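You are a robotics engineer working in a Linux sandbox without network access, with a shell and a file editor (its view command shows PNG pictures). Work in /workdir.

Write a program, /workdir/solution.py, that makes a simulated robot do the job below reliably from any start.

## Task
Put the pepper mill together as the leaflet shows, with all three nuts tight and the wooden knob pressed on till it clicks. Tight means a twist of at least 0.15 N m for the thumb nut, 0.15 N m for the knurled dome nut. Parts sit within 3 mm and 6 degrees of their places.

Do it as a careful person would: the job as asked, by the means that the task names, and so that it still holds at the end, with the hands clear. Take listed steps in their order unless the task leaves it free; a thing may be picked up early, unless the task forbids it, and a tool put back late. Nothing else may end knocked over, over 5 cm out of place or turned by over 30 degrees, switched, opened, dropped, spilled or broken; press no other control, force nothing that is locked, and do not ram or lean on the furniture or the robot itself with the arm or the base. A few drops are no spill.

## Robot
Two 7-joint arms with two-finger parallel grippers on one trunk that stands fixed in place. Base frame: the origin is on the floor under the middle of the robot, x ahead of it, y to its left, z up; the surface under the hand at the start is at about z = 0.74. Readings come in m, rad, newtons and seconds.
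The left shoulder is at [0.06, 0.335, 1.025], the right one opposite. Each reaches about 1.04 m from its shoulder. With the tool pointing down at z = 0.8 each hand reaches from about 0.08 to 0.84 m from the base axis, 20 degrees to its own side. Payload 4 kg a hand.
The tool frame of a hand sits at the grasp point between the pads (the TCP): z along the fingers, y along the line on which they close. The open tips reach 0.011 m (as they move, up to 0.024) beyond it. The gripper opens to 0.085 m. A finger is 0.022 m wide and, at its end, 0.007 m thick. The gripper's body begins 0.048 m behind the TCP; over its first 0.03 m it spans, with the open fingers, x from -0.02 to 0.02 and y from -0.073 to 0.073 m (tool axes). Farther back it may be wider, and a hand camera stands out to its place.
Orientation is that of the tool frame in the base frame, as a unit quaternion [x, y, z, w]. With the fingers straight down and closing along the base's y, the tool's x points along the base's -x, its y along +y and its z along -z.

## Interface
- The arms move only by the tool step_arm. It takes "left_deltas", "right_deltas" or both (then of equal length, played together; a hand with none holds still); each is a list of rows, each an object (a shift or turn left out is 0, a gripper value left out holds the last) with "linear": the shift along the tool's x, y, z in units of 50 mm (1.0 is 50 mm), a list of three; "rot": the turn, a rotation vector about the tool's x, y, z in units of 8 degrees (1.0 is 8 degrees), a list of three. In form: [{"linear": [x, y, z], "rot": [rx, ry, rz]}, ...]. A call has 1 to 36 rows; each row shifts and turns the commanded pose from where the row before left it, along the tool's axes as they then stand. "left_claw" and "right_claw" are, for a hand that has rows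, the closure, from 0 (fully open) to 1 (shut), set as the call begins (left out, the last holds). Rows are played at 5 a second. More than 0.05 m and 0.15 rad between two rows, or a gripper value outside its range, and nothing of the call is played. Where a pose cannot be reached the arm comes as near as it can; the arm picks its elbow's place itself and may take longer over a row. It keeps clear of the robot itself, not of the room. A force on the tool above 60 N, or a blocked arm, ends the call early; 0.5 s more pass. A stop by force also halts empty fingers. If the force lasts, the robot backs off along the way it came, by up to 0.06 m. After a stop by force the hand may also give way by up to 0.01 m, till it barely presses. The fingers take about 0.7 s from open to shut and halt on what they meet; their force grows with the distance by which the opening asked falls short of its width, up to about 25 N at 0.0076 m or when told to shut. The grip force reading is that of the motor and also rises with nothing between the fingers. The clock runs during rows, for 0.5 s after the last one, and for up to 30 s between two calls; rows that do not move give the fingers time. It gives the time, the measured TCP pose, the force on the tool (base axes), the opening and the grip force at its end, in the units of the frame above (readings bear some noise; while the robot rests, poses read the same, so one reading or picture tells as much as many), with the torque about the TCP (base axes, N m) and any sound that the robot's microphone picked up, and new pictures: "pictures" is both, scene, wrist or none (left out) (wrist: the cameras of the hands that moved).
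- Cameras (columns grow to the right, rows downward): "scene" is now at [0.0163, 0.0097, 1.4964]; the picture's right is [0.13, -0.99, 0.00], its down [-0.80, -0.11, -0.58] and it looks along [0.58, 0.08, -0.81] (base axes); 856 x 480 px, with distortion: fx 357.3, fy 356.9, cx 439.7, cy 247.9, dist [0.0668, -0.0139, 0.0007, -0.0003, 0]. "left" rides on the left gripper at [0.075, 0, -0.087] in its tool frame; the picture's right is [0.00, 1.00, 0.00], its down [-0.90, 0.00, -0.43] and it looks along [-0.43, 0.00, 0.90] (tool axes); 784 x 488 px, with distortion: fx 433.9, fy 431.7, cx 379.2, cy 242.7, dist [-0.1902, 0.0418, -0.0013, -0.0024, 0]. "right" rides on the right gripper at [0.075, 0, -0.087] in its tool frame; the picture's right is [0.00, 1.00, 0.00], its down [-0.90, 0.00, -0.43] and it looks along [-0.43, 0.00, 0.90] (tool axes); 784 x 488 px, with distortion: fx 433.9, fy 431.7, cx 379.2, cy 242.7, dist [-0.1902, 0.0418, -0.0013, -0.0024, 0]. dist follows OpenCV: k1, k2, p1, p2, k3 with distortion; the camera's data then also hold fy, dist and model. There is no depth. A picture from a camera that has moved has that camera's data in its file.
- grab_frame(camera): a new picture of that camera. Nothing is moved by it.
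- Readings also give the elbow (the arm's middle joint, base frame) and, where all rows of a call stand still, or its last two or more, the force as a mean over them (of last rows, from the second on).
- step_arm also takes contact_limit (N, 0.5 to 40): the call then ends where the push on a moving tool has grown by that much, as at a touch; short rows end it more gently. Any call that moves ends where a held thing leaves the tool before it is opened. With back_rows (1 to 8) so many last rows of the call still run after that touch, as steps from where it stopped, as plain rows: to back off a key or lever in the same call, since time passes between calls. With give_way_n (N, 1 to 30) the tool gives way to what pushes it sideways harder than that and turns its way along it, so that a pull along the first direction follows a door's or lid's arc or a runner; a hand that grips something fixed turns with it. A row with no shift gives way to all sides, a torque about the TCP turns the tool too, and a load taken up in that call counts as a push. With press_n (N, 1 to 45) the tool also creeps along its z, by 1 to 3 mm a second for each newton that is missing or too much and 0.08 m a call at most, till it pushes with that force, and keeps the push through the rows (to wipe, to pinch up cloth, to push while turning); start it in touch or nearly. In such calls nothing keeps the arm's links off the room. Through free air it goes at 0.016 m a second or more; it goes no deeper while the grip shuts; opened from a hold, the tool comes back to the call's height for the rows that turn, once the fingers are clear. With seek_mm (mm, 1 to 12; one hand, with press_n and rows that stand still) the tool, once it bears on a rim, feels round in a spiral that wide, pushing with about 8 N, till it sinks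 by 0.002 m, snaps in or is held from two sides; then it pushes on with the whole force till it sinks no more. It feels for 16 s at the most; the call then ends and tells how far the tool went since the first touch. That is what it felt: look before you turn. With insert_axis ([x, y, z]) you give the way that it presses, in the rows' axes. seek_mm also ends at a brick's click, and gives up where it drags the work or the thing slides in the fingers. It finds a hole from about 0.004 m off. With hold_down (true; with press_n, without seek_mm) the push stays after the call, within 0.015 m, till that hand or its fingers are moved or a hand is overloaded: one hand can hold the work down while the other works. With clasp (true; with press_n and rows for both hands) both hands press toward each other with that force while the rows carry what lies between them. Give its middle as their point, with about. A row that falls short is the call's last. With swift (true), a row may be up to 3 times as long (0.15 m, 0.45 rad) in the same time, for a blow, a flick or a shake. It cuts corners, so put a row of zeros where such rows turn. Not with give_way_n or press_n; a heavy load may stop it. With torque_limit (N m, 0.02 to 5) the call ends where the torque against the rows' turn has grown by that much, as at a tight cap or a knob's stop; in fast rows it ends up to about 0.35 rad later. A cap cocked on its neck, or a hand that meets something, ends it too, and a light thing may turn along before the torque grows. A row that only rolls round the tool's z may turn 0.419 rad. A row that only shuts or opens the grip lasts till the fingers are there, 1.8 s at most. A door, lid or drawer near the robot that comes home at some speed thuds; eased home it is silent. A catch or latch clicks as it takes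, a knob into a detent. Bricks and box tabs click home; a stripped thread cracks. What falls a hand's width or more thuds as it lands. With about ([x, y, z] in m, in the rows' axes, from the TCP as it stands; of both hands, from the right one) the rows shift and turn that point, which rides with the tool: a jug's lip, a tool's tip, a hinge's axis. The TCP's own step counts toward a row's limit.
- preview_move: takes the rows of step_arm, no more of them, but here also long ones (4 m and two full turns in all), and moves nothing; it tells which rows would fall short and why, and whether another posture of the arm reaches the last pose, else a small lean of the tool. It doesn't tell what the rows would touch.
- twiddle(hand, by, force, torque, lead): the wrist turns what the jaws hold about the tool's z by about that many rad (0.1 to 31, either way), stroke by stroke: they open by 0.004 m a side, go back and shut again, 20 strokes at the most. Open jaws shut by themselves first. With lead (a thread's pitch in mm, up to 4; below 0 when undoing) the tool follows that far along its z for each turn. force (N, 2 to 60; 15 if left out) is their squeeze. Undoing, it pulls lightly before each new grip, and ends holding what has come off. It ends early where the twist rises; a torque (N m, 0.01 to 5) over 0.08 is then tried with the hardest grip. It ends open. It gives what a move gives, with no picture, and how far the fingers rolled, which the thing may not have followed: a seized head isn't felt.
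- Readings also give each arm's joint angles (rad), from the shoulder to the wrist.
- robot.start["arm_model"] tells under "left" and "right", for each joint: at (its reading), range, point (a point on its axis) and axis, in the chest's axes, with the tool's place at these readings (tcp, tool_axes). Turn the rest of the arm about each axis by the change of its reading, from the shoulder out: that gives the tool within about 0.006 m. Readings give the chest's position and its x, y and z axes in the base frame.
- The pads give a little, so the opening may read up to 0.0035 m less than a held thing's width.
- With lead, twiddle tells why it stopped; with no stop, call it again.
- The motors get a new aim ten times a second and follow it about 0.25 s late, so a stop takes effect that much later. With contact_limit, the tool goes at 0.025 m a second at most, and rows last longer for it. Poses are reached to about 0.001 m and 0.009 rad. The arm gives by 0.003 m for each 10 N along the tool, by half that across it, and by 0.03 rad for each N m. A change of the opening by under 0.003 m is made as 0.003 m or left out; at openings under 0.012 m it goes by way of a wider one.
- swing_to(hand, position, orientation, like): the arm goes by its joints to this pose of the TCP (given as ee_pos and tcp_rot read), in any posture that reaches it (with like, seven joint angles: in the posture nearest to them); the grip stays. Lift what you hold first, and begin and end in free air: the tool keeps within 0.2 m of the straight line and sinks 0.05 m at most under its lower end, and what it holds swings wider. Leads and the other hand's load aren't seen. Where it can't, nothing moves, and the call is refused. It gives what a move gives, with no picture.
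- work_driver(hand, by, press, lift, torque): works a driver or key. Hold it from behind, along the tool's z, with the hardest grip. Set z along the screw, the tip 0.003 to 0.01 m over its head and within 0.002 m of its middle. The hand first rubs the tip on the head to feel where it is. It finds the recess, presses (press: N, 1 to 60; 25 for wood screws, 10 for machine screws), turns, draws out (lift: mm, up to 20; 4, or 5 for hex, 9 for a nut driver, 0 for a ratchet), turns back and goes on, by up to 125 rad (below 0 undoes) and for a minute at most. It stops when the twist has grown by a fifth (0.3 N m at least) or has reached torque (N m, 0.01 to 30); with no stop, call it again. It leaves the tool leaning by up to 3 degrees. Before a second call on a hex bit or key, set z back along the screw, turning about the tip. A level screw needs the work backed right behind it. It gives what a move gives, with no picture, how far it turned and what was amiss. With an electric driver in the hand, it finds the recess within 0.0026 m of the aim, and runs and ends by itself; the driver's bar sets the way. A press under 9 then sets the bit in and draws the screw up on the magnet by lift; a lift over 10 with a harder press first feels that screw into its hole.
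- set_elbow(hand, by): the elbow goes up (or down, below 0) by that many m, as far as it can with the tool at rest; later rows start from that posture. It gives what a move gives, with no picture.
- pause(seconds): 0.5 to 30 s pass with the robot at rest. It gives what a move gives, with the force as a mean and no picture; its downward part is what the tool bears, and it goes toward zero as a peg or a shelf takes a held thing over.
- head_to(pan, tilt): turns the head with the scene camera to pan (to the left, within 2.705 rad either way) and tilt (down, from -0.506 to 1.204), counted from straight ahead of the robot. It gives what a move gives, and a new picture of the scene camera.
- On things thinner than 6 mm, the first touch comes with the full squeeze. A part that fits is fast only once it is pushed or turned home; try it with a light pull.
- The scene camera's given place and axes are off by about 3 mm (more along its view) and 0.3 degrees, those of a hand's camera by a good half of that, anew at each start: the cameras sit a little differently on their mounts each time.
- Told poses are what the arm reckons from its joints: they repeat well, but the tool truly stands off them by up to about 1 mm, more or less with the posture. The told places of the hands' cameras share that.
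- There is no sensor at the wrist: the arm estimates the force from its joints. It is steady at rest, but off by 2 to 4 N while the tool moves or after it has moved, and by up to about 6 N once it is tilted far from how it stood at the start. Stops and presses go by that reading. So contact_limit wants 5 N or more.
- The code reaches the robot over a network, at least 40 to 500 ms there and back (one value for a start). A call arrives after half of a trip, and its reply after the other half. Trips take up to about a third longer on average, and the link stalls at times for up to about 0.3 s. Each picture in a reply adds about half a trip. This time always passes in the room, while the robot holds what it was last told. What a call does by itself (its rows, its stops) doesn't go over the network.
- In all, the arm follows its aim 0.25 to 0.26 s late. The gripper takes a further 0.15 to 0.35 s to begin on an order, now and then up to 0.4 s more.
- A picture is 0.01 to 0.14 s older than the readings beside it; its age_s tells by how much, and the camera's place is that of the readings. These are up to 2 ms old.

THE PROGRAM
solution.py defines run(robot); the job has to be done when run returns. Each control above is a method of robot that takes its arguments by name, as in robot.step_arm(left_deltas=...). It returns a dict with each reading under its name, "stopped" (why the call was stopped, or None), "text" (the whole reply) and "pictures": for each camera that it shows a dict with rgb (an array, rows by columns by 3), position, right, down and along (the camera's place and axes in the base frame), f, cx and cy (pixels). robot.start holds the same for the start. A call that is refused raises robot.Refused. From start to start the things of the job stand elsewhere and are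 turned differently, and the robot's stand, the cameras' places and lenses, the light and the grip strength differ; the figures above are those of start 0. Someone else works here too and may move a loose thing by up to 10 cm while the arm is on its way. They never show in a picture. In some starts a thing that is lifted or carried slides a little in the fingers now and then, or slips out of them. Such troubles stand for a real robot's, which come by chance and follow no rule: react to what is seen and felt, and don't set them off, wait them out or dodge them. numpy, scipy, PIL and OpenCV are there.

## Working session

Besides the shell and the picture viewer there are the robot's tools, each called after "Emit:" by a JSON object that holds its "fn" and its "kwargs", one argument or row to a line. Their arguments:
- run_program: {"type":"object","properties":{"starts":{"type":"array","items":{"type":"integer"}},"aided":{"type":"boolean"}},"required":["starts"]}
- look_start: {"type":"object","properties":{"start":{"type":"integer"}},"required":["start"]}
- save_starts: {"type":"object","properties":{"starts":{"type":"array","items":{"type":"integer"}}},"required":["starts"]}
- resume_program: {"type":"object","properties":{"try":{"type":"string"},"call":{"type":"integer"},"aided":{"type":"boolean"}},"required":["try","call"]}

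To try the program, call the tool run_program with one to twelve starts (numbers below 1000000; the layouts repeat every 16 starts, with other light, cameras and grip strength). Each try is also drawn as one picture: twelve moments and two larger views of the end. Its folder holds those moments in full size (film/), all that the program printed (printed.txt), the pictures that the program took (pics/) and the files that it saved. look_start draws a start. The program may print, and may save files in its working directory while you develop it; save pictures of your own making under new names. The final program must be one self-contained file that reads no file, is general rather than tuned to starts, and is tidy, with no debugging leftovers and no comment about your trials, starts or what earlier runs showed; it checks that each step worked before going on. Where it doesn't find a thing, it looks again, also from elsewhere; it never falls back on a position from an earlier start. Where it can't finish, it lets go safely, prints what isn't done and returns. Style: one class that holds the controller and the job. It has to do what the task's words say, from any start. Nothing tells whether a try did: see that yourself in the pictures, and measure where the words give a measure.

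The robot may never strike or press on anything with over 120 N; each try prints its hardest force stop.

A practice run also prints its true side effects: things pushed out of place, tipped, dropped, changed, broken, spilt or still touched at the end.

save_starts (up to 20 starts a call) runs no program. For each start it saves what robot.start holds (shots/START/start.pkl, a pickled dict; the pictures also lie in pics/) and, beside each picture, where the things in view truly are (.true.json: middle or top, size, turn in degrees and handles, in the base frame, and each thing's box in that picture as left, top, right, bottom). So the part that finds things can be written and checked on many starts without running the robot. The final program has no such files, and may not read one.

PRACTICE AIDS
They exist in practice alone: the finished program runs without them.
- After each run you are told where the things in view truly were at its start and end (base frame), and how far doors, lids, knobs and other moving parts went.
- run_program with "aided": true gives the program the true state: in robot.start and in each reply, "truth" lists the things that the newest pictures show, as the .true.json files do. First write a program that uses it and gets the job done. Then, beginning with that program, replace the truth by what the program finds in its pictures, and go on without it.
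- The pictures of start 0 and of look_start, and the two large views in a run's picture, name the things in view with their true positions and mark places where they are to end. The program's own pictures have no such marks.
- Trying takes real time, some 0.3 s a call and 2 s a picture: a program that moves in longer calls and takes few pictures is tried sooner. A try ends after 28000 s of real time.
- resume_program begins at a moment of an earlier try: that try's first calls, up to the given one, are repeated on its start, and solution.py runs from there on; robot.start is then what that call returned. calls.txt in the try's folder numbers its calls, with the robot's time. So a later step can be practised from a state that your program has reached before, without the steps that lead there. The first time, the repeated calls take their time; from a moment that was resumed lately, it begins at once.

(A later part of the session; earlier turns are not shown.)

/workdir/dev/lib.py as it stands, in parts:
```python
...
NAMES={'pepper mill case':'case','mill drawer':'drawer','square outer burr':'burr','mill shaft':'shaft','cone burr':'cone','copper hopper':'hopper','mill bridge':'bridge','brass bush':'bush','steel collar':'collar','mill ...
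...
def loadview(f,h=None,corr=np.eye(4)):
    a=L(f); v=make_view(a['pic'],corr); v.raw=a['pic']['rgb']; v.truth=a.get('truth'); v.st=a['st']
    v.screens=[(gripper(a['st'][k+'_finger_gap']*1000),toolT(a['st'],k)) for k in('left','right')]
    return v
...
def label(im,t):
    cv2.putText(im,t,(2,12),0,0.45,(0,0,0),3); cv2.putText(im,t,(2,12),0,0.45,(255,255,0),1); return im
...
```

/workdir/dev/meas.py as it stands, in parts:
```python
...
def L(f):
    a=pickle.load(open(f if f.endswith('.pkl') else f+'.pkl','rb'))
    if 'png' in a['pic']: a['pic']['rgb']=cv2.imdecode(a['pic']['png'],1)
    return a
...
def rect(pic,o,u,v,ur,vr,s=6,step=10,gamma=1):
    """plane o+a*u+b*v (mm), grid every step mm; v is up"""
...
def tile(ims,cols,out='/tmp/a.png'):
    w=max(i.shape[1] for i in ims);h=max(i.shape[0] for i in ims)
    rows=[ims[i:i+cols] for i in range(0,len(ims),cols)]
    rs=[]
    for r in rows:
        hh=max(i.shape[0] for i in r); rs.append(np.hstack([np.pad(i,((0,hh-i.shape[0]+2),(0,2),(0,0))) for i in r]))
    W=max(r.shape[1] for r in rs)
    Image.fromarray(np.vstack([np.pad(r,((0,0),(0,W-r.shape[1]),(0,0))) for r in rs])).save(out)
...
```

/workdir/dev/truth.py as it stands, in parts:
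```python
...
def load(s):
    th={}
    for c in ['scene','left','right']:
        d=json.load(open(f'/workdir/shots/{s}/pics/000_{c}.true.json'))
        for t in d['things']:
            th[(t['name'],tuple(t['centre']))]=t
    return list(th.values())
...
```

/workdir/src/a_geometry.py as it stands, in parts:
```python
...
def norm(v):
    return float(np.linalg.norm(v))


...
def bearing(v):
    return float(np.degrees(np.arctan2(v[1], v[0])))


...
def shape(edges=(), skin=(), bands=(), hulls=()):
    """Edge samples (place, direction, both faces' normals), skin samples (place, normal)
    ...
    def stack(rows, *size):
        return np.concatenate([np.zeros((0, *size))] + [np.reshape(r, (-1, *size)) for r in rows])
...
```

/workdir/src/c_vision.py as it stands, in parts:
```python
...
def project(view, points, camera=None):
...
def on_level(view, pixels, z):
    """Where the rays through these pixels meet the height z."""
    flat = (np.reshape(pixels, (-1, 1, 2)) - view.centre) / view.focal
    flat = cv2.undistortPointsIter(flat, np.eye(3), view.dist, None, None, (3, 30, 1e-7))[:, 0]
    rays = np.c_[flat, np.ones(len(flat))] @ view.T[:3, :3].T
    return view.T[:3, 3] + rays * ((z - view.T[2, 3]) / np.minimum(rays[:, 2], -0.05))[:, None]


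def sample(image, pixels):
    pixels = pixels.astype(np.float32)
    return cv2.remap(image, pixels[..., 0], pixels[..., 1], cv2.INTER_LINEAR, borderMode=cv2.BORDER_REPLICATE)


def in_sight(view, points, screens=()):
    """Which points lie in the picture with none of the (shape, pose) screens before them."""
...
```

View /tmp/a.png

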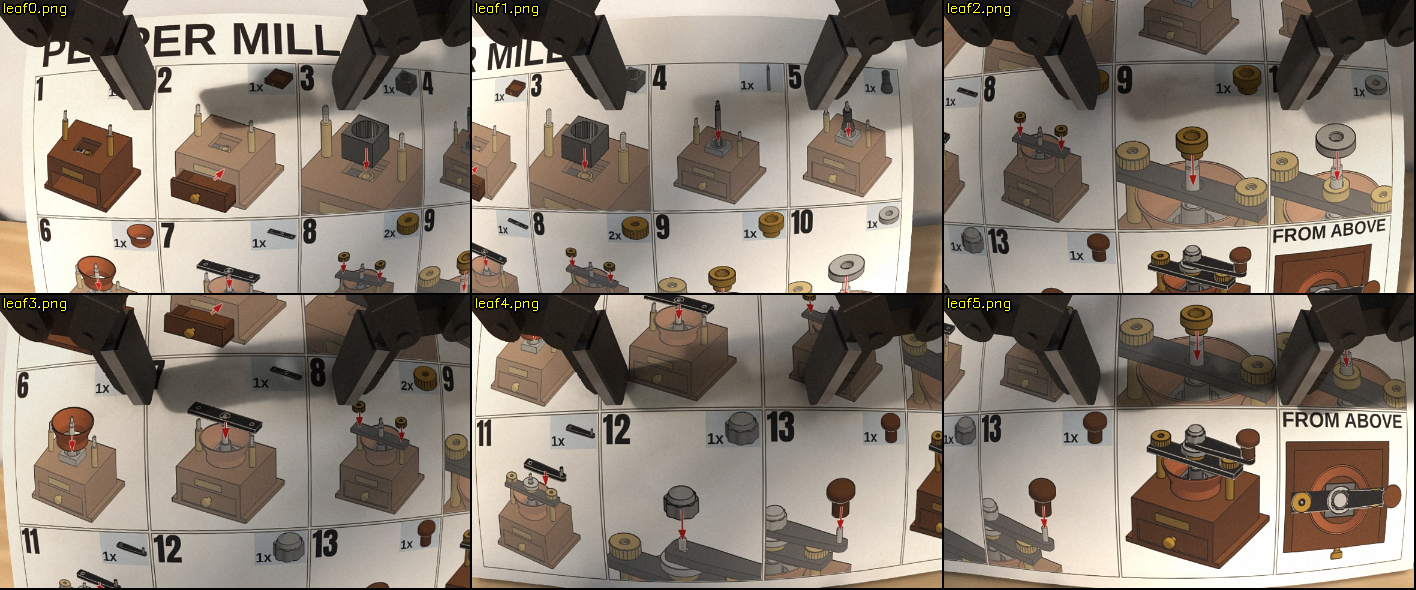

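```bash
cd /workdir/dev; cat > /tmp/x.py <<'E'
from lib import *
a=L('../runs/003_start0/leaf5.pkl'); p=a['pic']; rgb=p['rgb']
K=np.array([[p['f'],0,p['cx']],[0,p['fy'],p['cy']],[0,0,1]])
K2=K.copy(); K2[:2]*=3; K2[0,2]+=300;K2[1,2]+=300
m=cv2.initUndistortRectifyMap(K,np.array(p['dist']),None,K2,(3000,2100),cv2.CV_32FC1)
u=cv2.remap(rgb,*m,cv2.INTER_CUBIC)[::-1,::-1]
u=(255*(u/255.)**0.6).astype(np.uint8)
np.save('/tmp/u.npy',u)
tile([u[850:1900,1200:2900]],1)
E
./py /tmp/x.py
```

```text
(no output)
```

View /tmp/a.png

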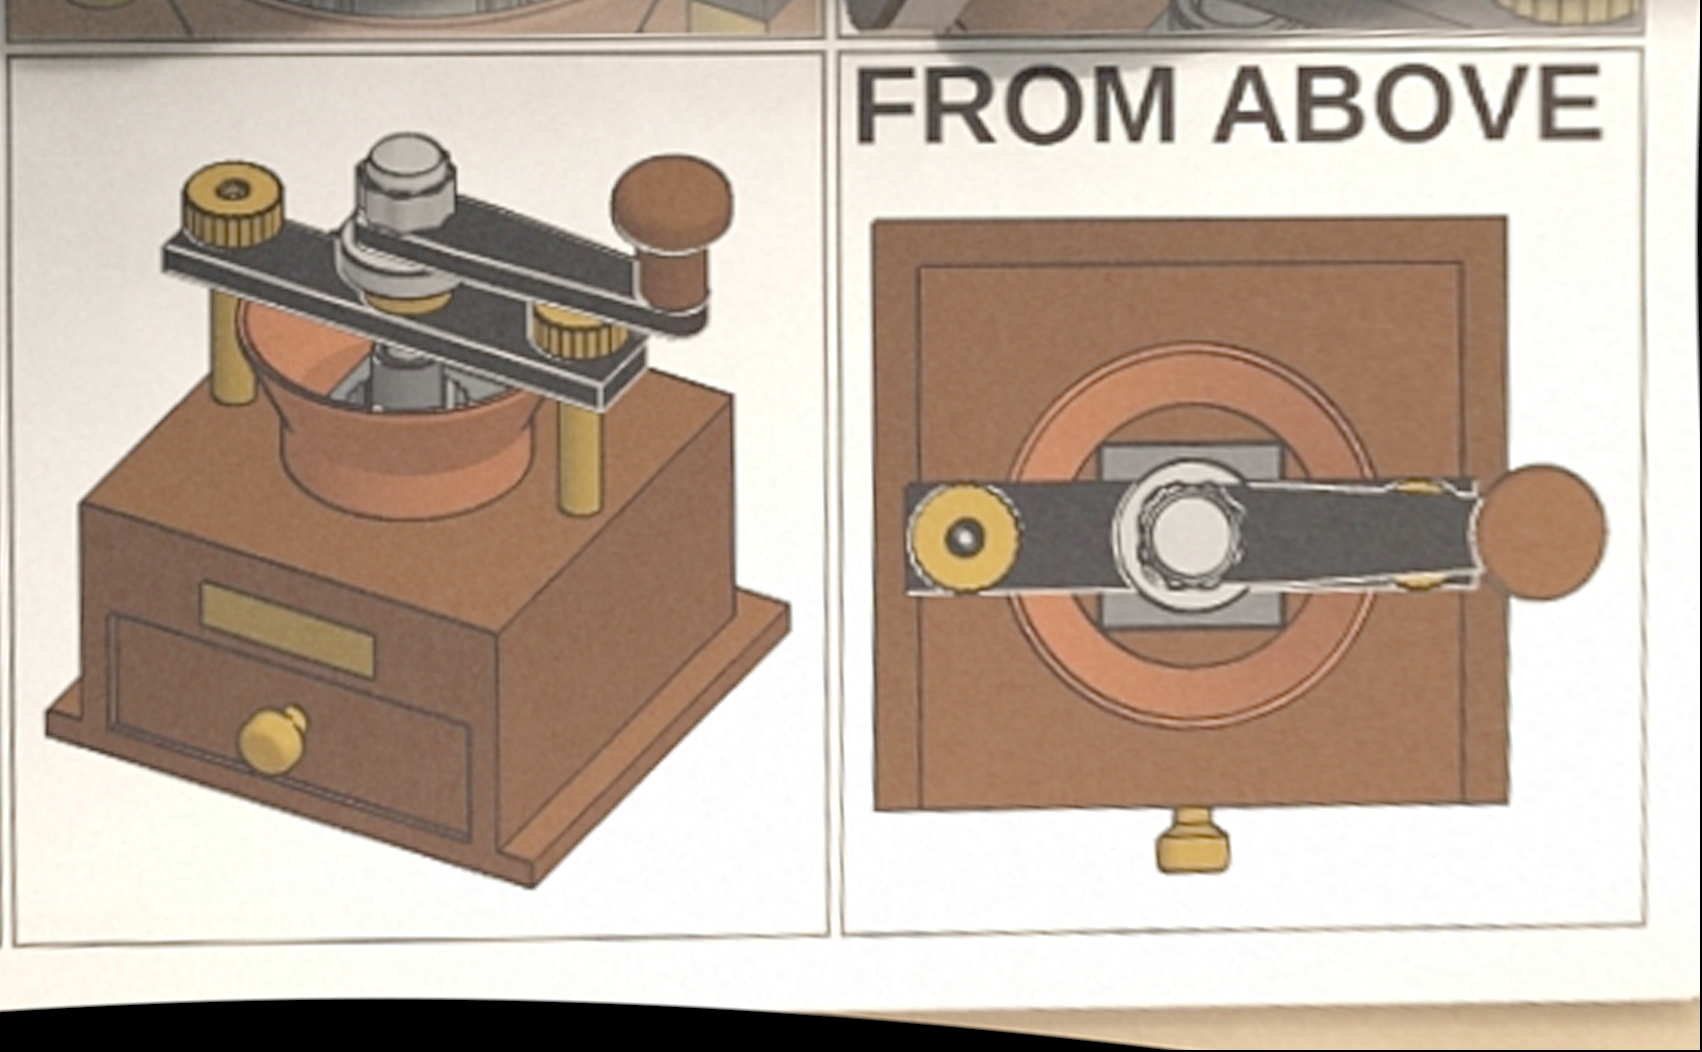

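```bash
cd /workdir; grep '#\|STOP\|twiddle' runs/009_start7/log.txt | grep -v settle | cut -c1-150 | grep  'truth.*\(shaft\|crank\)\|down\|gauge\|tip' ; sed -n '/^15[0-9] /p;/^16[01] /p' runs/009_start7/log.txt | cut -c1-220
```

```text
   # gauge [-0.  -1.7 -1.3  0.1  0.1  0. ] [-0.5 -0.5 -2.4  0.2 -0.2 -0. ] [-0.3 -0.  -3.2  0.  -0.   0.3] [0. 0. 0. 0.]
   # down shaft 66 -> [ 0.5  0.1 64.7] [ 1.8 -1.6 -2. ] None
29 t=50.5 w=103 step_arm down<simple<main {'left_deltas': 17, 'contact_limit': 6} l:[578.6, 13.8, 877.4] F[-0.5, -1.1, 0.9] g10.1/22.7 q67=[1.19, 0.38
   # down shaft 40 -> [ 0.4 -0.1 51.3] [-0.5 -1.1  0.9] stopped in row 13 (left hand): the force on the tool changed by as much as was asked; the comm
   # truth shaft case [ 0.8  5.7 70.2] -57.0 0 [0.74, 0.875]
   # truth shaft shaft [  1.2   0.8 108.2] 123.0 0 [0.79, 0.899]
   # gauge [ 1.6 -0.1  2.8 -0.1  0.  -0.3] [ 1.3 -1.2 -1.  -0.1 -0.1 -0.1] [-1.   0.1  2.9  0.1  0.  -0.2] [ 0.1  0.3  0.2 -0. ]
   # down bridge 138 -> [  0.1  -0.4 137.8] [ 0.6  0.3 -1. ] None
53 t=93.2 w=198 step_arm down<simple<main {'right_deltas': 19, 'contact_limit': 6} r:[579.2, 14.7, 876.8] F[-0.1, 0.1, 1.6] g24.1/22.9 q67=[1.339, 1.2
   # down bridge 110 -> [  0.6   0.1 114. ] [-0.1  0.1  1.6] stopped in row 19 (right hand): the force on the tool changed by as much as was asked; th
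   # truth bridge shaft [ -0.5   0.7 105.3] 123.0 0 [0.79, 0.899]
   # gauge [-0.2 -0.2  0.  -0.5 -0.1 -0.1] [-0.5 -0.7  0.4  0.9  0.8  0. ] [-0.2  0.1  2.7 -0.   0.1 -0.3] [ 0.4 -0.1  0.1 -0. ]
   # shaft tip [ 0.5 -0.5]
   # down bush 135 -> [  1.2   0.1 134.1] [ 0.   0.6 -0.3] None
   # down bush 125 -> [  1.3   0.  125.4] [ 0.2 -0.2 -1.1] None
78 t=130.6 w=278 step_arm down<simple<main {'right_deltas': 11, 'contact_limit': 6} r:[580.8, 15.5, 895.2] F[-0.1, -0.6, -0.5] g22.1/23.5 q67=[1.414, 
   # down bush 110 -> [  0.1   0.9 122. ] [-0.1 -0.6 -0.5] stopped in row 7 (right hand): the force on the tool changed by as much as was asked; the c
   # truth bush shaft [ -0.9   0.7 105.3] 122.0 1 [0.79, 0.9]
   # gauge [-0.2 -0.3  0.1 -0.1  0.1 -0. ] [ 0.5 -1.1 -0.1  0.1  0.1  0. ] [-0.5  0.1  2.8  0.   0.  -0.3] [ 0.5 -0.5 -0.3  0. ]
   # shaft tip [-0.1  0.4]
101 t=166.8 w=366 step_arm down<simple<main {'right_deltas': 25, 'contact_limit': 6} r:[581.1, 14.1, 896.0] F[-0.1, -0.5, 0.9] g32.5/22.7 q67=[1.381, 
   # down collar 126 -> [  0.5   0.5 131.4] [-0.1 -0.5  0.9] stopped in row 24 (right hand): the force on the tool changed by as much as was asked; th
   # truth collar shaft [ -0.9   0.8 105.2] 122.0 1 [0.79, 0.9]
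   # gauge [-0.3 -0.   0.3 -0.   0.2  0. ] [ 0.2 -0.7 -0.3  0.5  0.4  0. ] [-0.4 -0.1  3.3  0.3  0.2 -0.3] [-0.1  0.1 -0.4  0. ]
   # shaft tip [-0.8  0.3]
124 t=201.1 w=453 step_arm down<simple<main {'right_deltas': 24, 'contact_limit': 6} r:[585.8, 4.8, 907.0] F[0.1, 0.0, 0.3] g22.1/22.7 q67=[1.368, 1.3
   # down crank 135 -> [ -1.1   0.1 140.9] [0.1 0.  0.3] stopped in row 23 (right hand): the force on the tool changed by as much as was asked; the co
   # truth crank case [-0.3  5.6 66.9] -57.0 0 [0.74, 0.875]
   # truth crank shaft [ -2.3   0.4 104.9] 122.0 1 [0.79, 0.9]
   # truth crank bridge [ -2.4   0.3 118.9] 123.0 0 [0.855, 0.863]
   # truth crank bush [ -1.9   1.1 122.9] 91.0 0 [0.855, 0.872]
   # truth crank collar [ -2.8   1.5 135.9] -57.0 0 [0.872, 0.88]
   # truth crank crank [ 35.7   0.7 150. ] -58.0 8 [0.87, 0.91]
   # gauge [ 0.3  0.1 -0.2 -0.  -0.1  0.1] [-0.  -0.8 -0.1  1.  -2.5  0. ] [-0.2 -0.1  2.5  0.2  0.2 -0.2] [-0.4 -0.1 -0.4  0. ]
   # shaft tip [-1.4  0.4]
147 t=237.0 w=533 step_arm down<dome<main {'right_deltas': 21, 'contact_limit': 6} r:[580.8, 16.2, 920.5] F[-0.4, 0.4, 0.5] g24.9/22.9 q67=[1.421, 1.3
   # down dome 143 -> [ -1.5   1.  154.4] [-0.4  0.4  0.5] stopped in row 14 (right hand): the force on the tool changed by as much as was asked; the 
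   # truth dome shaft [ -2.4   0.3 105.1] 123.0 2 [0.79, 0.9]
   # truth dome crank [ 35.4   1.9 150.2] -58.0 8 [0.87, 0.91]
   # truth  shaft [ -1.9   1.2 105.1] 120.0 2 [0.79, 0.9]
   # truth  crank [ 35.8   0.5 150.2] -60.0 8 [0.87, 0.91]
   # truth  shaft [ -1.9   1.2 105.1] 120.0 2 [0.79, 0.9]
   # truth  crank [ 35.8   0.5 150.2] -60.0 8 [0.87, 0.91]
   # truth  shaft [ -1.9   1.2 105.1] 118.0 1 [0.79, 0.9]
   # truth  crank [ 37.1   0.8 151.2] -60.0 5 [0.873, 0.908]
   # truth  shaft [ -1.9   1.2 105.1] 117.0 2 [0.79, 0.9]
   # truth  crank [ 37.1   0.8 151.2] -60.0 4 [0.875, 0.907]
   # truth dome shaft [ -1.9   1.2 105.1] 118.0 2 [0.79, 0.9]
   # truth dome crank [ 37.1   0.8 151.2] -59.0 3 [0.875, 0.907]
   # gauge [-1.4  0.9  0.4  0.1  0.2  0.1] [-0.8 -0.8  0.3 -0.5  0.4 -0. ] [-0.3 -0.3  3.2 -0.2 -0.1 -0.4] [0.  0.4 1.3 0. ]
195 t=509.8 w=1167 step_arm down<knob<main {'right_deltas': 27, 'contact_limit': 6} r:[623.5, -51.2, 927.4] F[0.4, 0.0, 2.3] g29.1/22.7 q67=[1.655, 1.
   # down knob 143 -> [ 78.6   0.9 149.6] [0.4 0.  2.3] stopped in row 26 (right hand): the force on the tool changed by as much as was asked; the com
   # truth  shaft [ -0.5  -0.9 104.7] 111.0 2 [0.79, 0.9]
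   # truth  crank [ 37.4  -6.5 151.8] -66.0 2 [0.877, 0.907]
   # truth  shaft [  0.1  -0.  104.7] 111.0 2 [0.79, 0.9]
   # truth  crank [ 38.8  -6.2 150.9] -66.0 4 [0.875, 0.907]
   # truth  shaft [  0.1  -0.  104.7] 111.0 2 [0.79, 0.9]
   # truth  crank [ 38.8  -6.2 149.9] -66.0 6 [0.872, 0.908]
   # truth  shaft [ -0.5  -0.9 104.7] 112.0 3 [0.79, 0.9]
   # truth  crank [ 38.8  -6.2 148.9] -66.0 7 [0.87, 0.908]
   # truth knob shaft [ -1.3  -0.3 104.7] 108.0 2 [0.79, 0.9]
   # truth knob crank [ 36.3  -8.2 152.8] -70.0 2 [0.878, 0.907]
150 t=239.6 w=543 step_arm set_fingers<release<dome<main {'right_deltas': 1, 'right_claw': 0.565} r:[580.8, 16.2, 920.5] F[-0.5, 0.5, 0.2] g37.2/0.1 q67=[1.422, 1.379] 
151 t=241.7 w=547 step_arm release<dome<main {'right_deltas': 6} r:[581.6, 15.6, 994.7] F[0.6, 1.0, 0.1] g37.2/0.0 q67=[1.63, 1.414] 
152 t=241.7 w=549 grab_frame release<dome<main {'camera': 'right'} 
153 t=241.7 w=552 grab_frame release<dome<main {'camera': 'left'} 
154 t=248.3 w=560 step_arm dome<main {'right_deltas': 27} r:[641.9, -82.6, 999.4] F[0.6, 1.0, -2.3] g37.2/0.0 q67=[2.049, -0.932]  right hand out of reach, approached as far as the arm can: row 22 (row 22: joint 6 at its
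155 t=248.3 w=563 grab_frame dome<main {'camera': 'right'} 
156 t=252.3 w=568 step_arm dome<main {'right_deltas': 13, 'right_claw': 0.706} r:[627.9, -64.2, 905.5] F[1.4, 0.2, -1.1] g25.2/0.1 q67=[1.794, -1.232] 
157 t=253.7 w=571 step_arm set_fingers<dome<main {'right_deltas': 1, 'right_claw': 1.0} r:[628.4, -64.7, 905.5] F[1.6, 0.4, -0.8] g5.9/21.5 q67=[1.794, -1.23] 
158 t=253.7 w=574 grab_frame dome<main {'camera': 'right'} 
159 t=260.9 w=593 step_arm dome<main {'left_deltas': 28, 'left_claw': 0.565} l:[579.2, 15.9, 950.9] F[2.3, 0.1, -0.3] g37.2/0.0 q67=[1.398, 0.38] 
160 t=263.0 w=598 step_arm dome<main {'left_deltas': 6, 'contact_limit': 8} l:[579.7, 15.8, 921.3] F[0.9, 0.4, -1.3] g37.2/0.0 q67=[1.319, 0.374] 
161 t=264.1 w=600 step_arm settle<dome<main {'left_deltas': 1} l:[580.0, 14.3, 920.3] F[1.2, 0.5, -1.4] g37.2/0.0 q67=[1.321, 0.374] 
```

```bash
cd /workdir/dev; cat > /tmp/x.py <<'E'
from lib import *
ims=[]
fs=sorted(glob.glob('../runs/009_start7/v*.pkl'))
for f in fs:
    n=int(f[-8:-5])
    if n in (139,144,145,158,169,193,194,196,207):
        v=loadview(f); im=(255*(v.raw/255.)**0.7).astype(np.uint8)[::-1,::-1].copy(); ims.append(label(cv2.resize(im,None,fx=.72,fy=.72,interpolation=cv2.INTER_AREA),f[-9:]))
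tile(ims,3); print([f[-9:-4] for f in fs][-60:])
E
./py /tmp/x.py
```

```text
['v042r', 'v046r', 'v047l', 'v054l', 'v057r', 'v058l', 'v060r', 'v062r', 'v066r', 'v070r', 'v071l', 'v079l', 'v082r', 'v083l', 'v085r', 'v087r', 'v091r', 'v095r', 'v096l', 'v102l', 'v105r', 'v106l', 'v108r', 'v110r', 'v114r', 'v118r', 'v119l', 'v125l', 'v128r', 'v129l', 'v131r', 'v133r', 'v137r', 'v141r', 'v142l', 'v148l', 'v149l', 'v152r', 'v153l', 'v155r', 'v158r', 'v163r', 'v165r', 'v167r', 'v169r', 'v170r', 'v173l', 'v174r', 'v179r', 'v181r', 'v185r', 'v189r', 'v190l', 'v196l', 'v198l', 'v200l', 'v202l', 'v203l', 'v206r', 'v207l']
```

View /tmp/a.png

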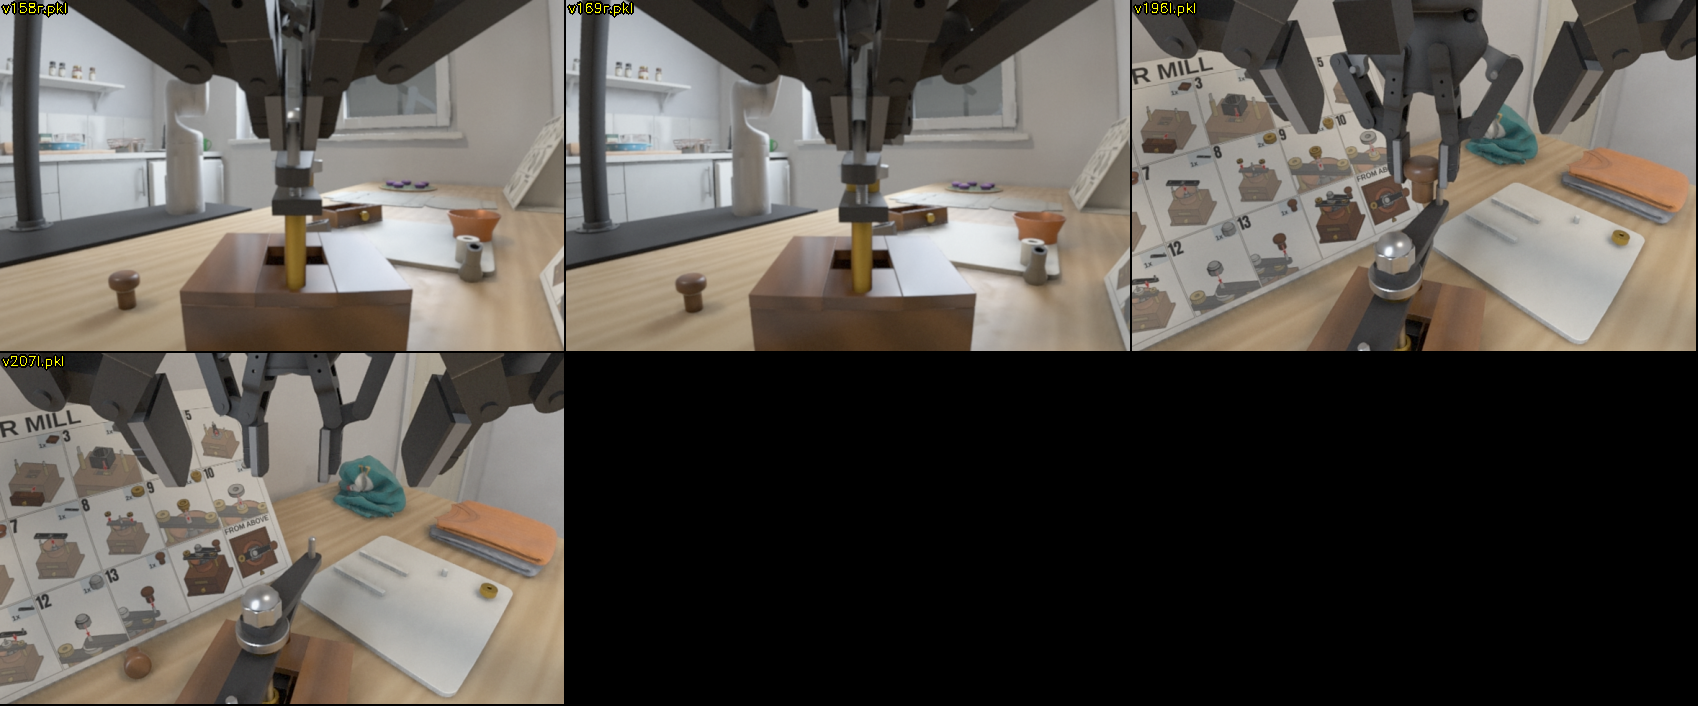

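```bash
cd /workdir/dev; cat > /tmp/x.py <<'E'
from lib import *
ims=[]
for s in (17,19,20,21,22,24,26,28,29,31,2,7):
    d=f'../runs/009_start{s}'
    fs=sorted(glob.glob(d+'/v00*.pkl'))
    if s==17: print([f[-9:] for f in fs])
    acc=0;W=0
    xs=np.arange(1000,300,-2.5); ys=np.arange(650,-500,-2.5)
    P=np.stack(np.broadcast_arrays(xs[:,None],ys[None],752.),-1)
    best=np.zeros(P.shape[:2]); out=np.zeros(P.shape,np.float32)
    for f in fs:
        if f[-5]=='s' or int(f[-8:-5])>9: continue
        v=loadview(f); px=project(v,P)
        ok=cv2.resize(in_sight(v,P[::4,::4].reshape(-1,3)).reshape(P[::4,::4].shape[:2]).astype(np.float32),P.shape[1::-1])>0.99
        dd=v.T[:3,3]-P; w=ok*dd[...,2]**2/np.linalg.norm(dd,axis=2)**4
        im=sample(v.raw.astype(np.float32),px); m=w>best; out[m]=im[m]; best=np.maximum(best,w)
    ims.append(label(out.astype(np.uint8),str(s)))
tile(ims,4)
E
./py /tmp/x.py
```

```text
['v000l.pkl', 'v000r.pkl', 'v000s.pkl', 'v002l.pkl', 'v003r.pkl', 'v005l.pkl', 'v006r.pkl', 'v008l.pkl', 'v009r.pkl']
```

View /tmp/a.png

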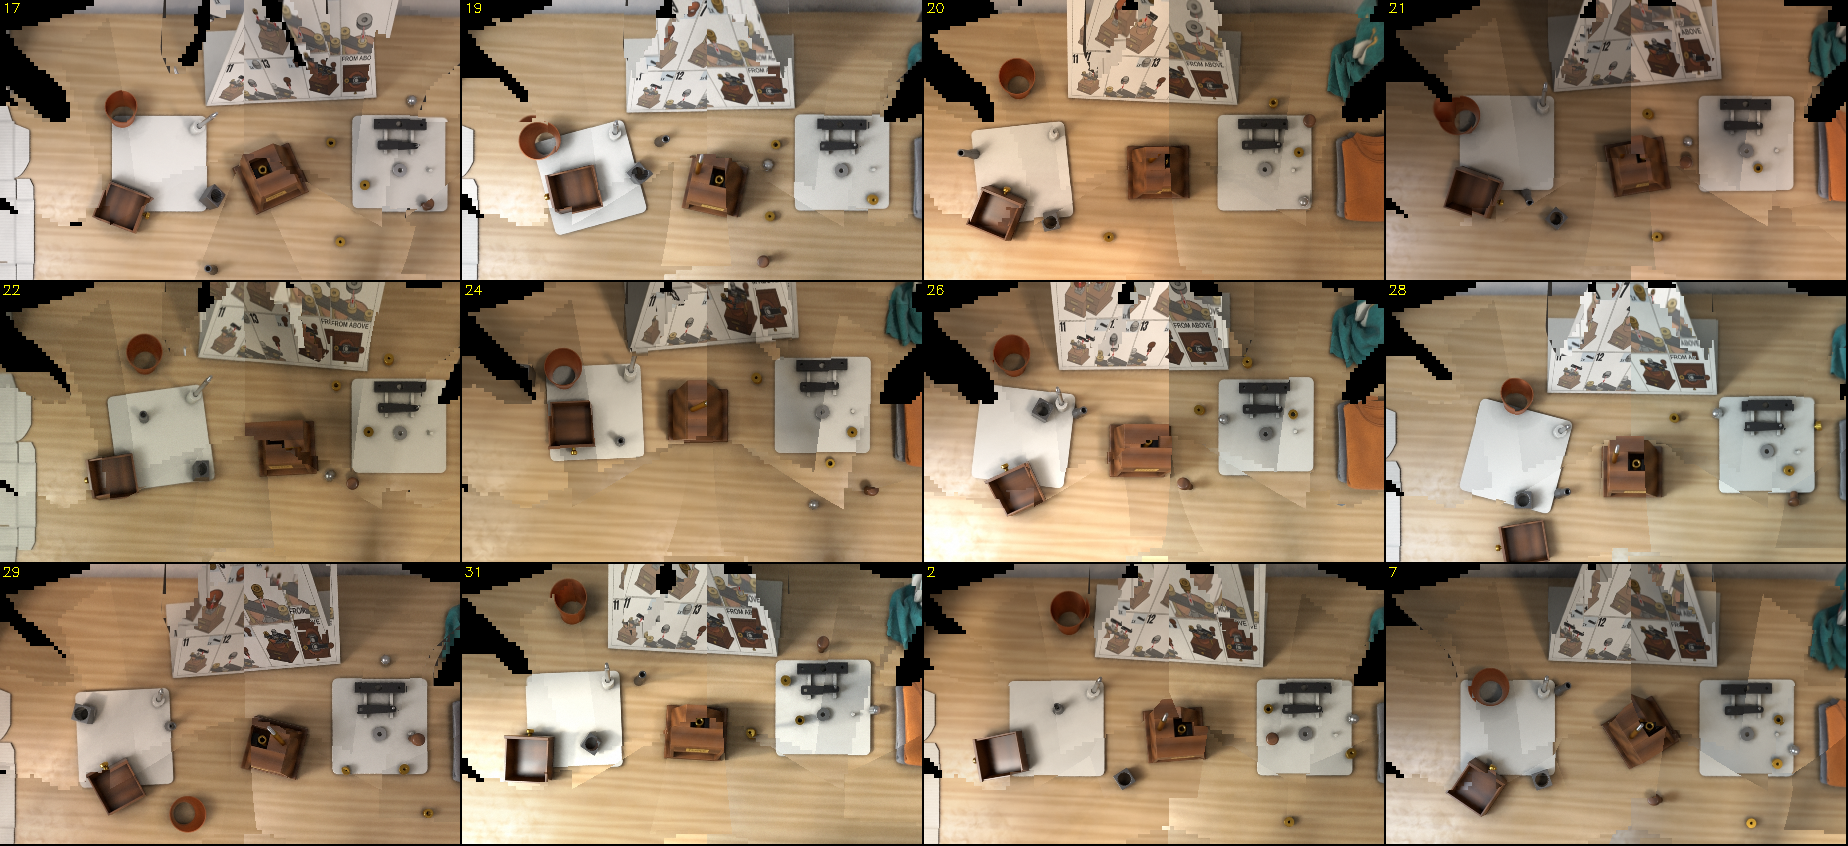

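```bash
cd /workdir/dev; cat > /tmp/x.py <<'E'
from lib import *
from meas import rect
d='../runs/009_start24'
ims=[]
for n in ('v000s','v005l','v006r','v008l'):
    a=L(f'{d}/{n}.pkl'); im=a['pic']['rgb']; im=(255*(im/255.)**0.7).astype(np.uint8)
    ims.append(label(im,n))
tile(ims,2)
for t in L(f'{d}/v000s.pkl')['truth']: print(t['name'],t['centre'],t['yaw'],t['tilt'])
E
./py /tmp/x.py
```

```text
pepper mill case [0.671, 0.061, 0.807] -90.0 0
mill drawer [0.632, 0.373, 0.765] -87.0 0
square outer burr [0.767, 0.493, 0.755] 83.0 0
mill shaft [0.767, 0.231, 0.803] -87.0 0
cone burr [0.603, 0.255, 0.769] 130.0 0
copper hopper [0.766, 0.396, 0.768] -140.0 0
mill bridge [0.787, -0.248, 0.76] -90.0 0
brass bush [0.547, -0.269, 0.748] 168.0 0
steel collar [0.675, -0.25, 0.752] -90.0 0
mill crank [0.735, -0.242, 0.769] -90.0 0
thumb nut [0.623, -0.323, 0.755] -15.0 0
thumb nut [0.762, -0.085, 0.747] 150.0 0
knurled dome nut [0.446, -0.228, 0.749] 144.0 0
wooden crank knob [0.481, -0.367, 0.757] 33.0 0
ribbed white board [0.695, -0.25, 0.75] -90.0 0
folded orange t-shirt [0.655, -0.524, 0.771] -89.0 0
```

View /tmp/a.png

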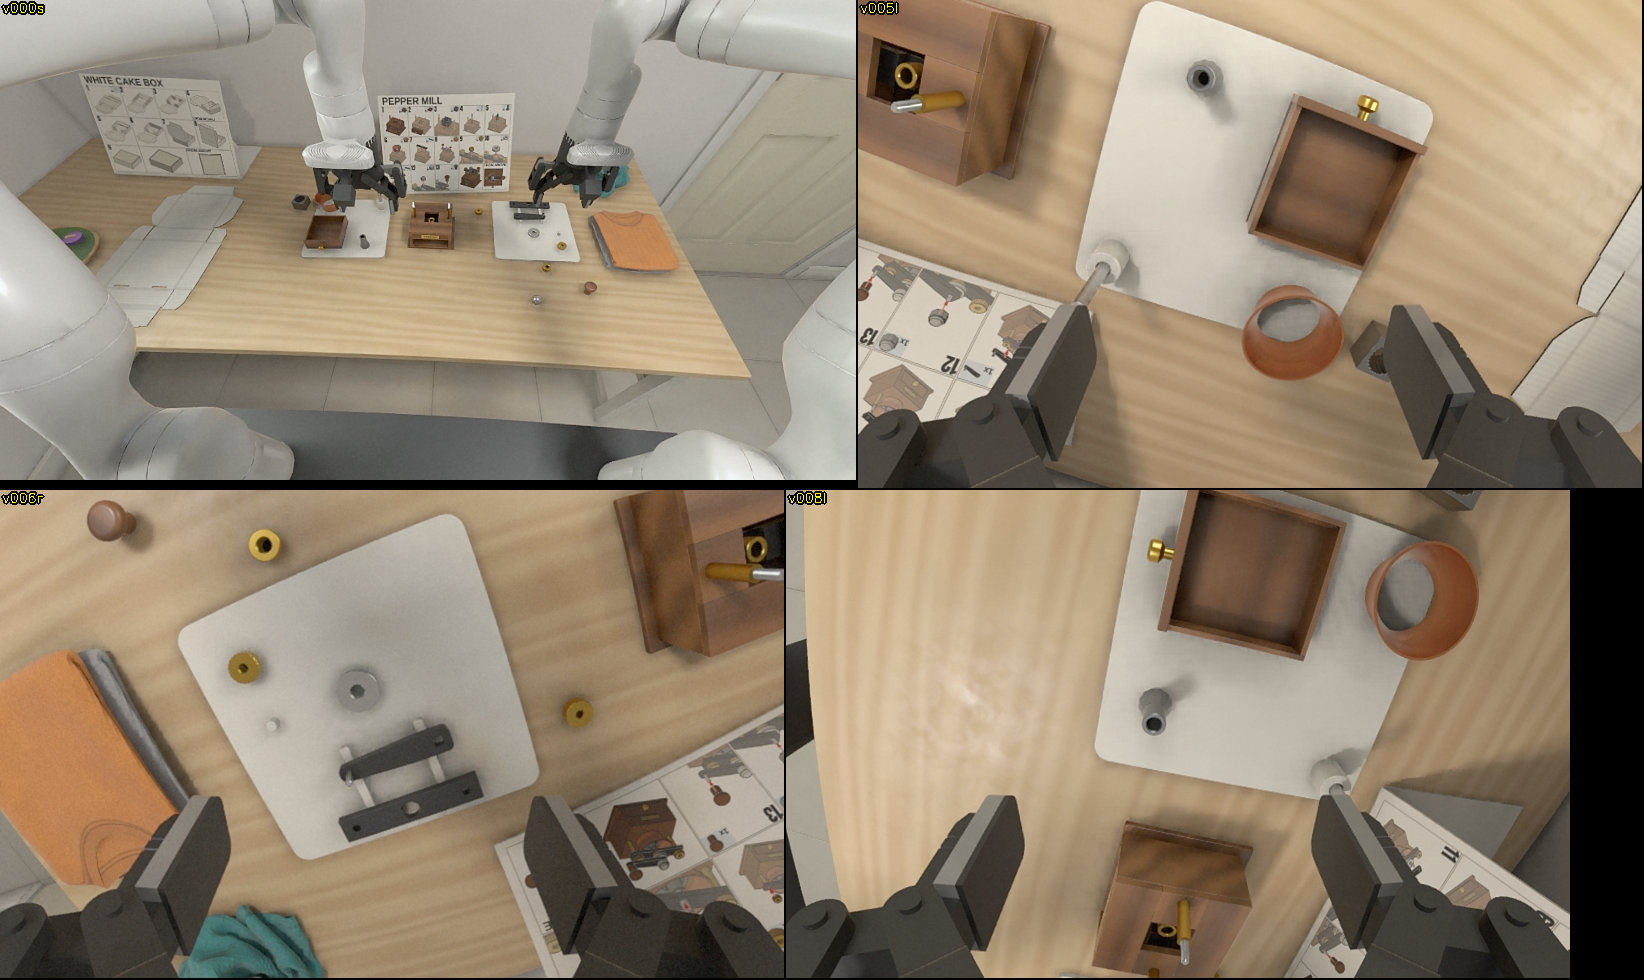

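```bash
cd /workdir/dev; cat > /tmp/x.py <<'E'
from lib import *
from meas import rect
d='../runs/009_start24'
V={n:loadview(f'{d}/{n}.pkl') for n in ('v000s','v005l','v006r','v008l')}
br=on_level(V['v006r'],np.array([496.,352]),740)[0]; bl=on_level(V['v008l'],np.array([599.,297]),740)[0]; back=on_level(V['v008l'],np.array([737.,318]),740)[0]
print(br,bl,back,norm(br-bl),bearing(bl-br),on_level(V['v000s'],np.array([510.,191]),740))
for z in (960,980,1000,1020,1040,1060):
    a,b=on_level(V['v000s'],np.array([[379.,96],[514,94]]),z); print(z,a,b,norm(a-b))
a=L(f'{d}/v006r.pkl')
ims=[rect(a['pic'],np.array([.695,-.25,z]),(0,-1,0),(1,0,0),(-135,135),(-135,135),s=3,step=20,gamma=1.5) for z in (.748,.756)]
tile(ims,2)
for s in range(16):
    ts=json.load(open(f'../shots/{s}/pics/000_scene.true.json'))
    ts=ts if isinstance(ts,list) else ts['things']
    print(s,' '.join(f"{NAMES[t['name']][:3]}({t['centre'][0]*1000:.0f},{t['centre'][1]*1000:.0f}{',y%d'%t['yaw'] if NAMES[t['name']] in('case','drawer','burr') else ''}{',T%d'%t['tilt'] if t['tilt'] else ''})" for t in ts if t['name'] in NAMES and NAMES[t['name']] not in('crank','collar')))
E
./py /tmp/x.py
```

```text
[ 869.49 -187.    740.  ] [839.54 228.59 740.  ] [1029.74  242.93  740.  ] 416.6637978744047 94.12235497944671 [[ 878.02 -193.22  740.  ]]
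960 [1068.53  260.96  960.  ] [1104.82 -184.52  960.  ] 446.95775234534955
980 [1029.63  251.43  980.  ] [1064.57 -177.53  980.  ] 430.3884195429269
1000 [ 990.73  241.91 1000.  ] [1024.32 -170.54 1000.  ] 413.81908674050436
1020 [ 951.82  232.38 1020.  ] [ 984.07 -163.56 1020.  ] 397.2497539380817
1040 [ 912.92  222.86 1040.  ] [ 943.82 -156.57 1040.  ] 380.6804211356592
1060 [ 874.01  213.33 1060.  ] [ 903.57 -149.58 1060.  ] 364.1110883332366
0 cas(556,93,y-82) dra(490,434,y15) bur(482,286,y20) sha(648,279) con(702,460) hop(653,380) bri(687,-198) bus(539,-20) nut(645,-86) nut(587,-144) dom(410,-46) kno(696,60)
1 cas(557,-27,y-66) dra(480,335,y-20) bur(506,124,y54,T17) sha(680,160) con(327,122) hop(717,345,T12) bri(687,-348) bus(644,-175) nut(396,-200) nut(536,-263) dom(752,-381) kno(484,-415)
2 cas(576,25,y-85) dra(523,461,y-169,T6) bur(464,150,y-147) sha(677,232) con(638,316) hop(864,290) bri(687,-298) bus(638,-209) nut(526,-412) nut(358,-260) dom(615,-418) kno(567,-218)
3 cas(535,22,y-102) dra(526,377,y-167) bur(570,217,y-48) sha(665,271) con(649,156) hop(643,446) bri(687,-298) bus(637,-132) nut(459,-117) nut(501,-373) dom(587,-112) kno(347,-105)
4 cas(571,66,y-89) dra(474,458,y68) bur(446,332,y-167,T19) sha(662,327) con(614,529) hop(790,418) bri(687,-198) bus(742,-222) nut(407,187) nut(619,-288) dom(497,-300) kno(691,-314)
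5 cas(587,22,y-80) dra(517,418,y-20,T7) bur(453,227,y-41) sha(730,260) con(509,300,T21) hop(699,454) bri(737,-248) bus(582,-279) nut(410,-26) nut(718,-2) dom(648,-102) kno(596,-104)
6 cas(589,-67,y-87) dra(515,377,y-171,T7) bur(526,149,y-89) sha(712,171) con(662,293) hop(810,291) bri(737,-348) bus(744,-191) nut(813,-321) nut(627,-271) dom(519,-173) kno(503,-234)
7 cas(583,17,y-57) dra(452,414,y55,T4) bur(462,265,y-160,T14) sha(680,260) con(688,213,T21) hop(684,388) bri(687,-248) bus(611,-327) nut(506,-324) nut(356,-261) dom(539,-368) kno(413,-25)
8 cas(671,61,y-90) dra(632,373,y-87) bur(767,493,y83) sha(767,231) con(603,255) hop(766,396) bri(787,-248) bus(547,-269) nut(623,-323) nut(762,-85) dom(446,-228) kno(481,-367)
9 cas(578,22,y-92) dra(652,454,y-99,T8) bur(504,314,y-12,T16) sha(718,236) con(496,165) hop(713,336) bri(730,-307) bus(564,-299) nut(713,-75) nut(618,-103) dom(554,-430,T24) kno(744,-410)
10 cas(582,116,y-90) dra(493,417,y114,T5) bur(677,355,y60) sha(692,307) con(674,263,T21) hop(804,427) bri(737,-198) bus(666,-269) nut(806,-153) nut(686,-32) dom(661,-96) kno(497,-3)
11 cas(614,-41,y-104) dra(500,314,y-18,T6) bur(854,253,y44) sha(712,146) con(639,190) hop(659,333) bri(737,-348) bus(508,-162) nut(420,7) nut(422,-79) dom(578,-328) kno(542,-210,T76)
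12 cas(530,36,y-90) dra(347,311,y-171) bur(453,306,y89) sha(626,217) con(472,210,T20) hop(704,324,T11) bri(687,-298) bus(661,-68) nut(530,-351) nut(640,-428,T50) dom(672,-173,T35) kno(458,-366,T76)
13 cas(541,-34,y-104) dra(453,360,y119) bur(624,436,y-105) sha(657,257) con(596,227) hop(378,189) bri(687,-298) bus(376,-418) nut(484,-358) nut(483,-215) dom(762,-316) kno(562,-380)
14 cas(518,111,y-81) dra(568,533,y-2,T6) bur(575,292,y-160) sha(680,310) con(413,321) hop(767,451) bri(674,-205) bus(559,-81,T66) nut(644,183) nut(529,-326) dom(497,-39) kno(470,-252)
15 cas(583,67,y-93) dra(527,474,y87) bur(553,329,y57) sha(703,286) con(715,206) hop(893,377) bri(737,-248) bus(612,-192) nut(579,-69) nut(709,-157) dom(639,-379,T28) kno(796,-246)
```

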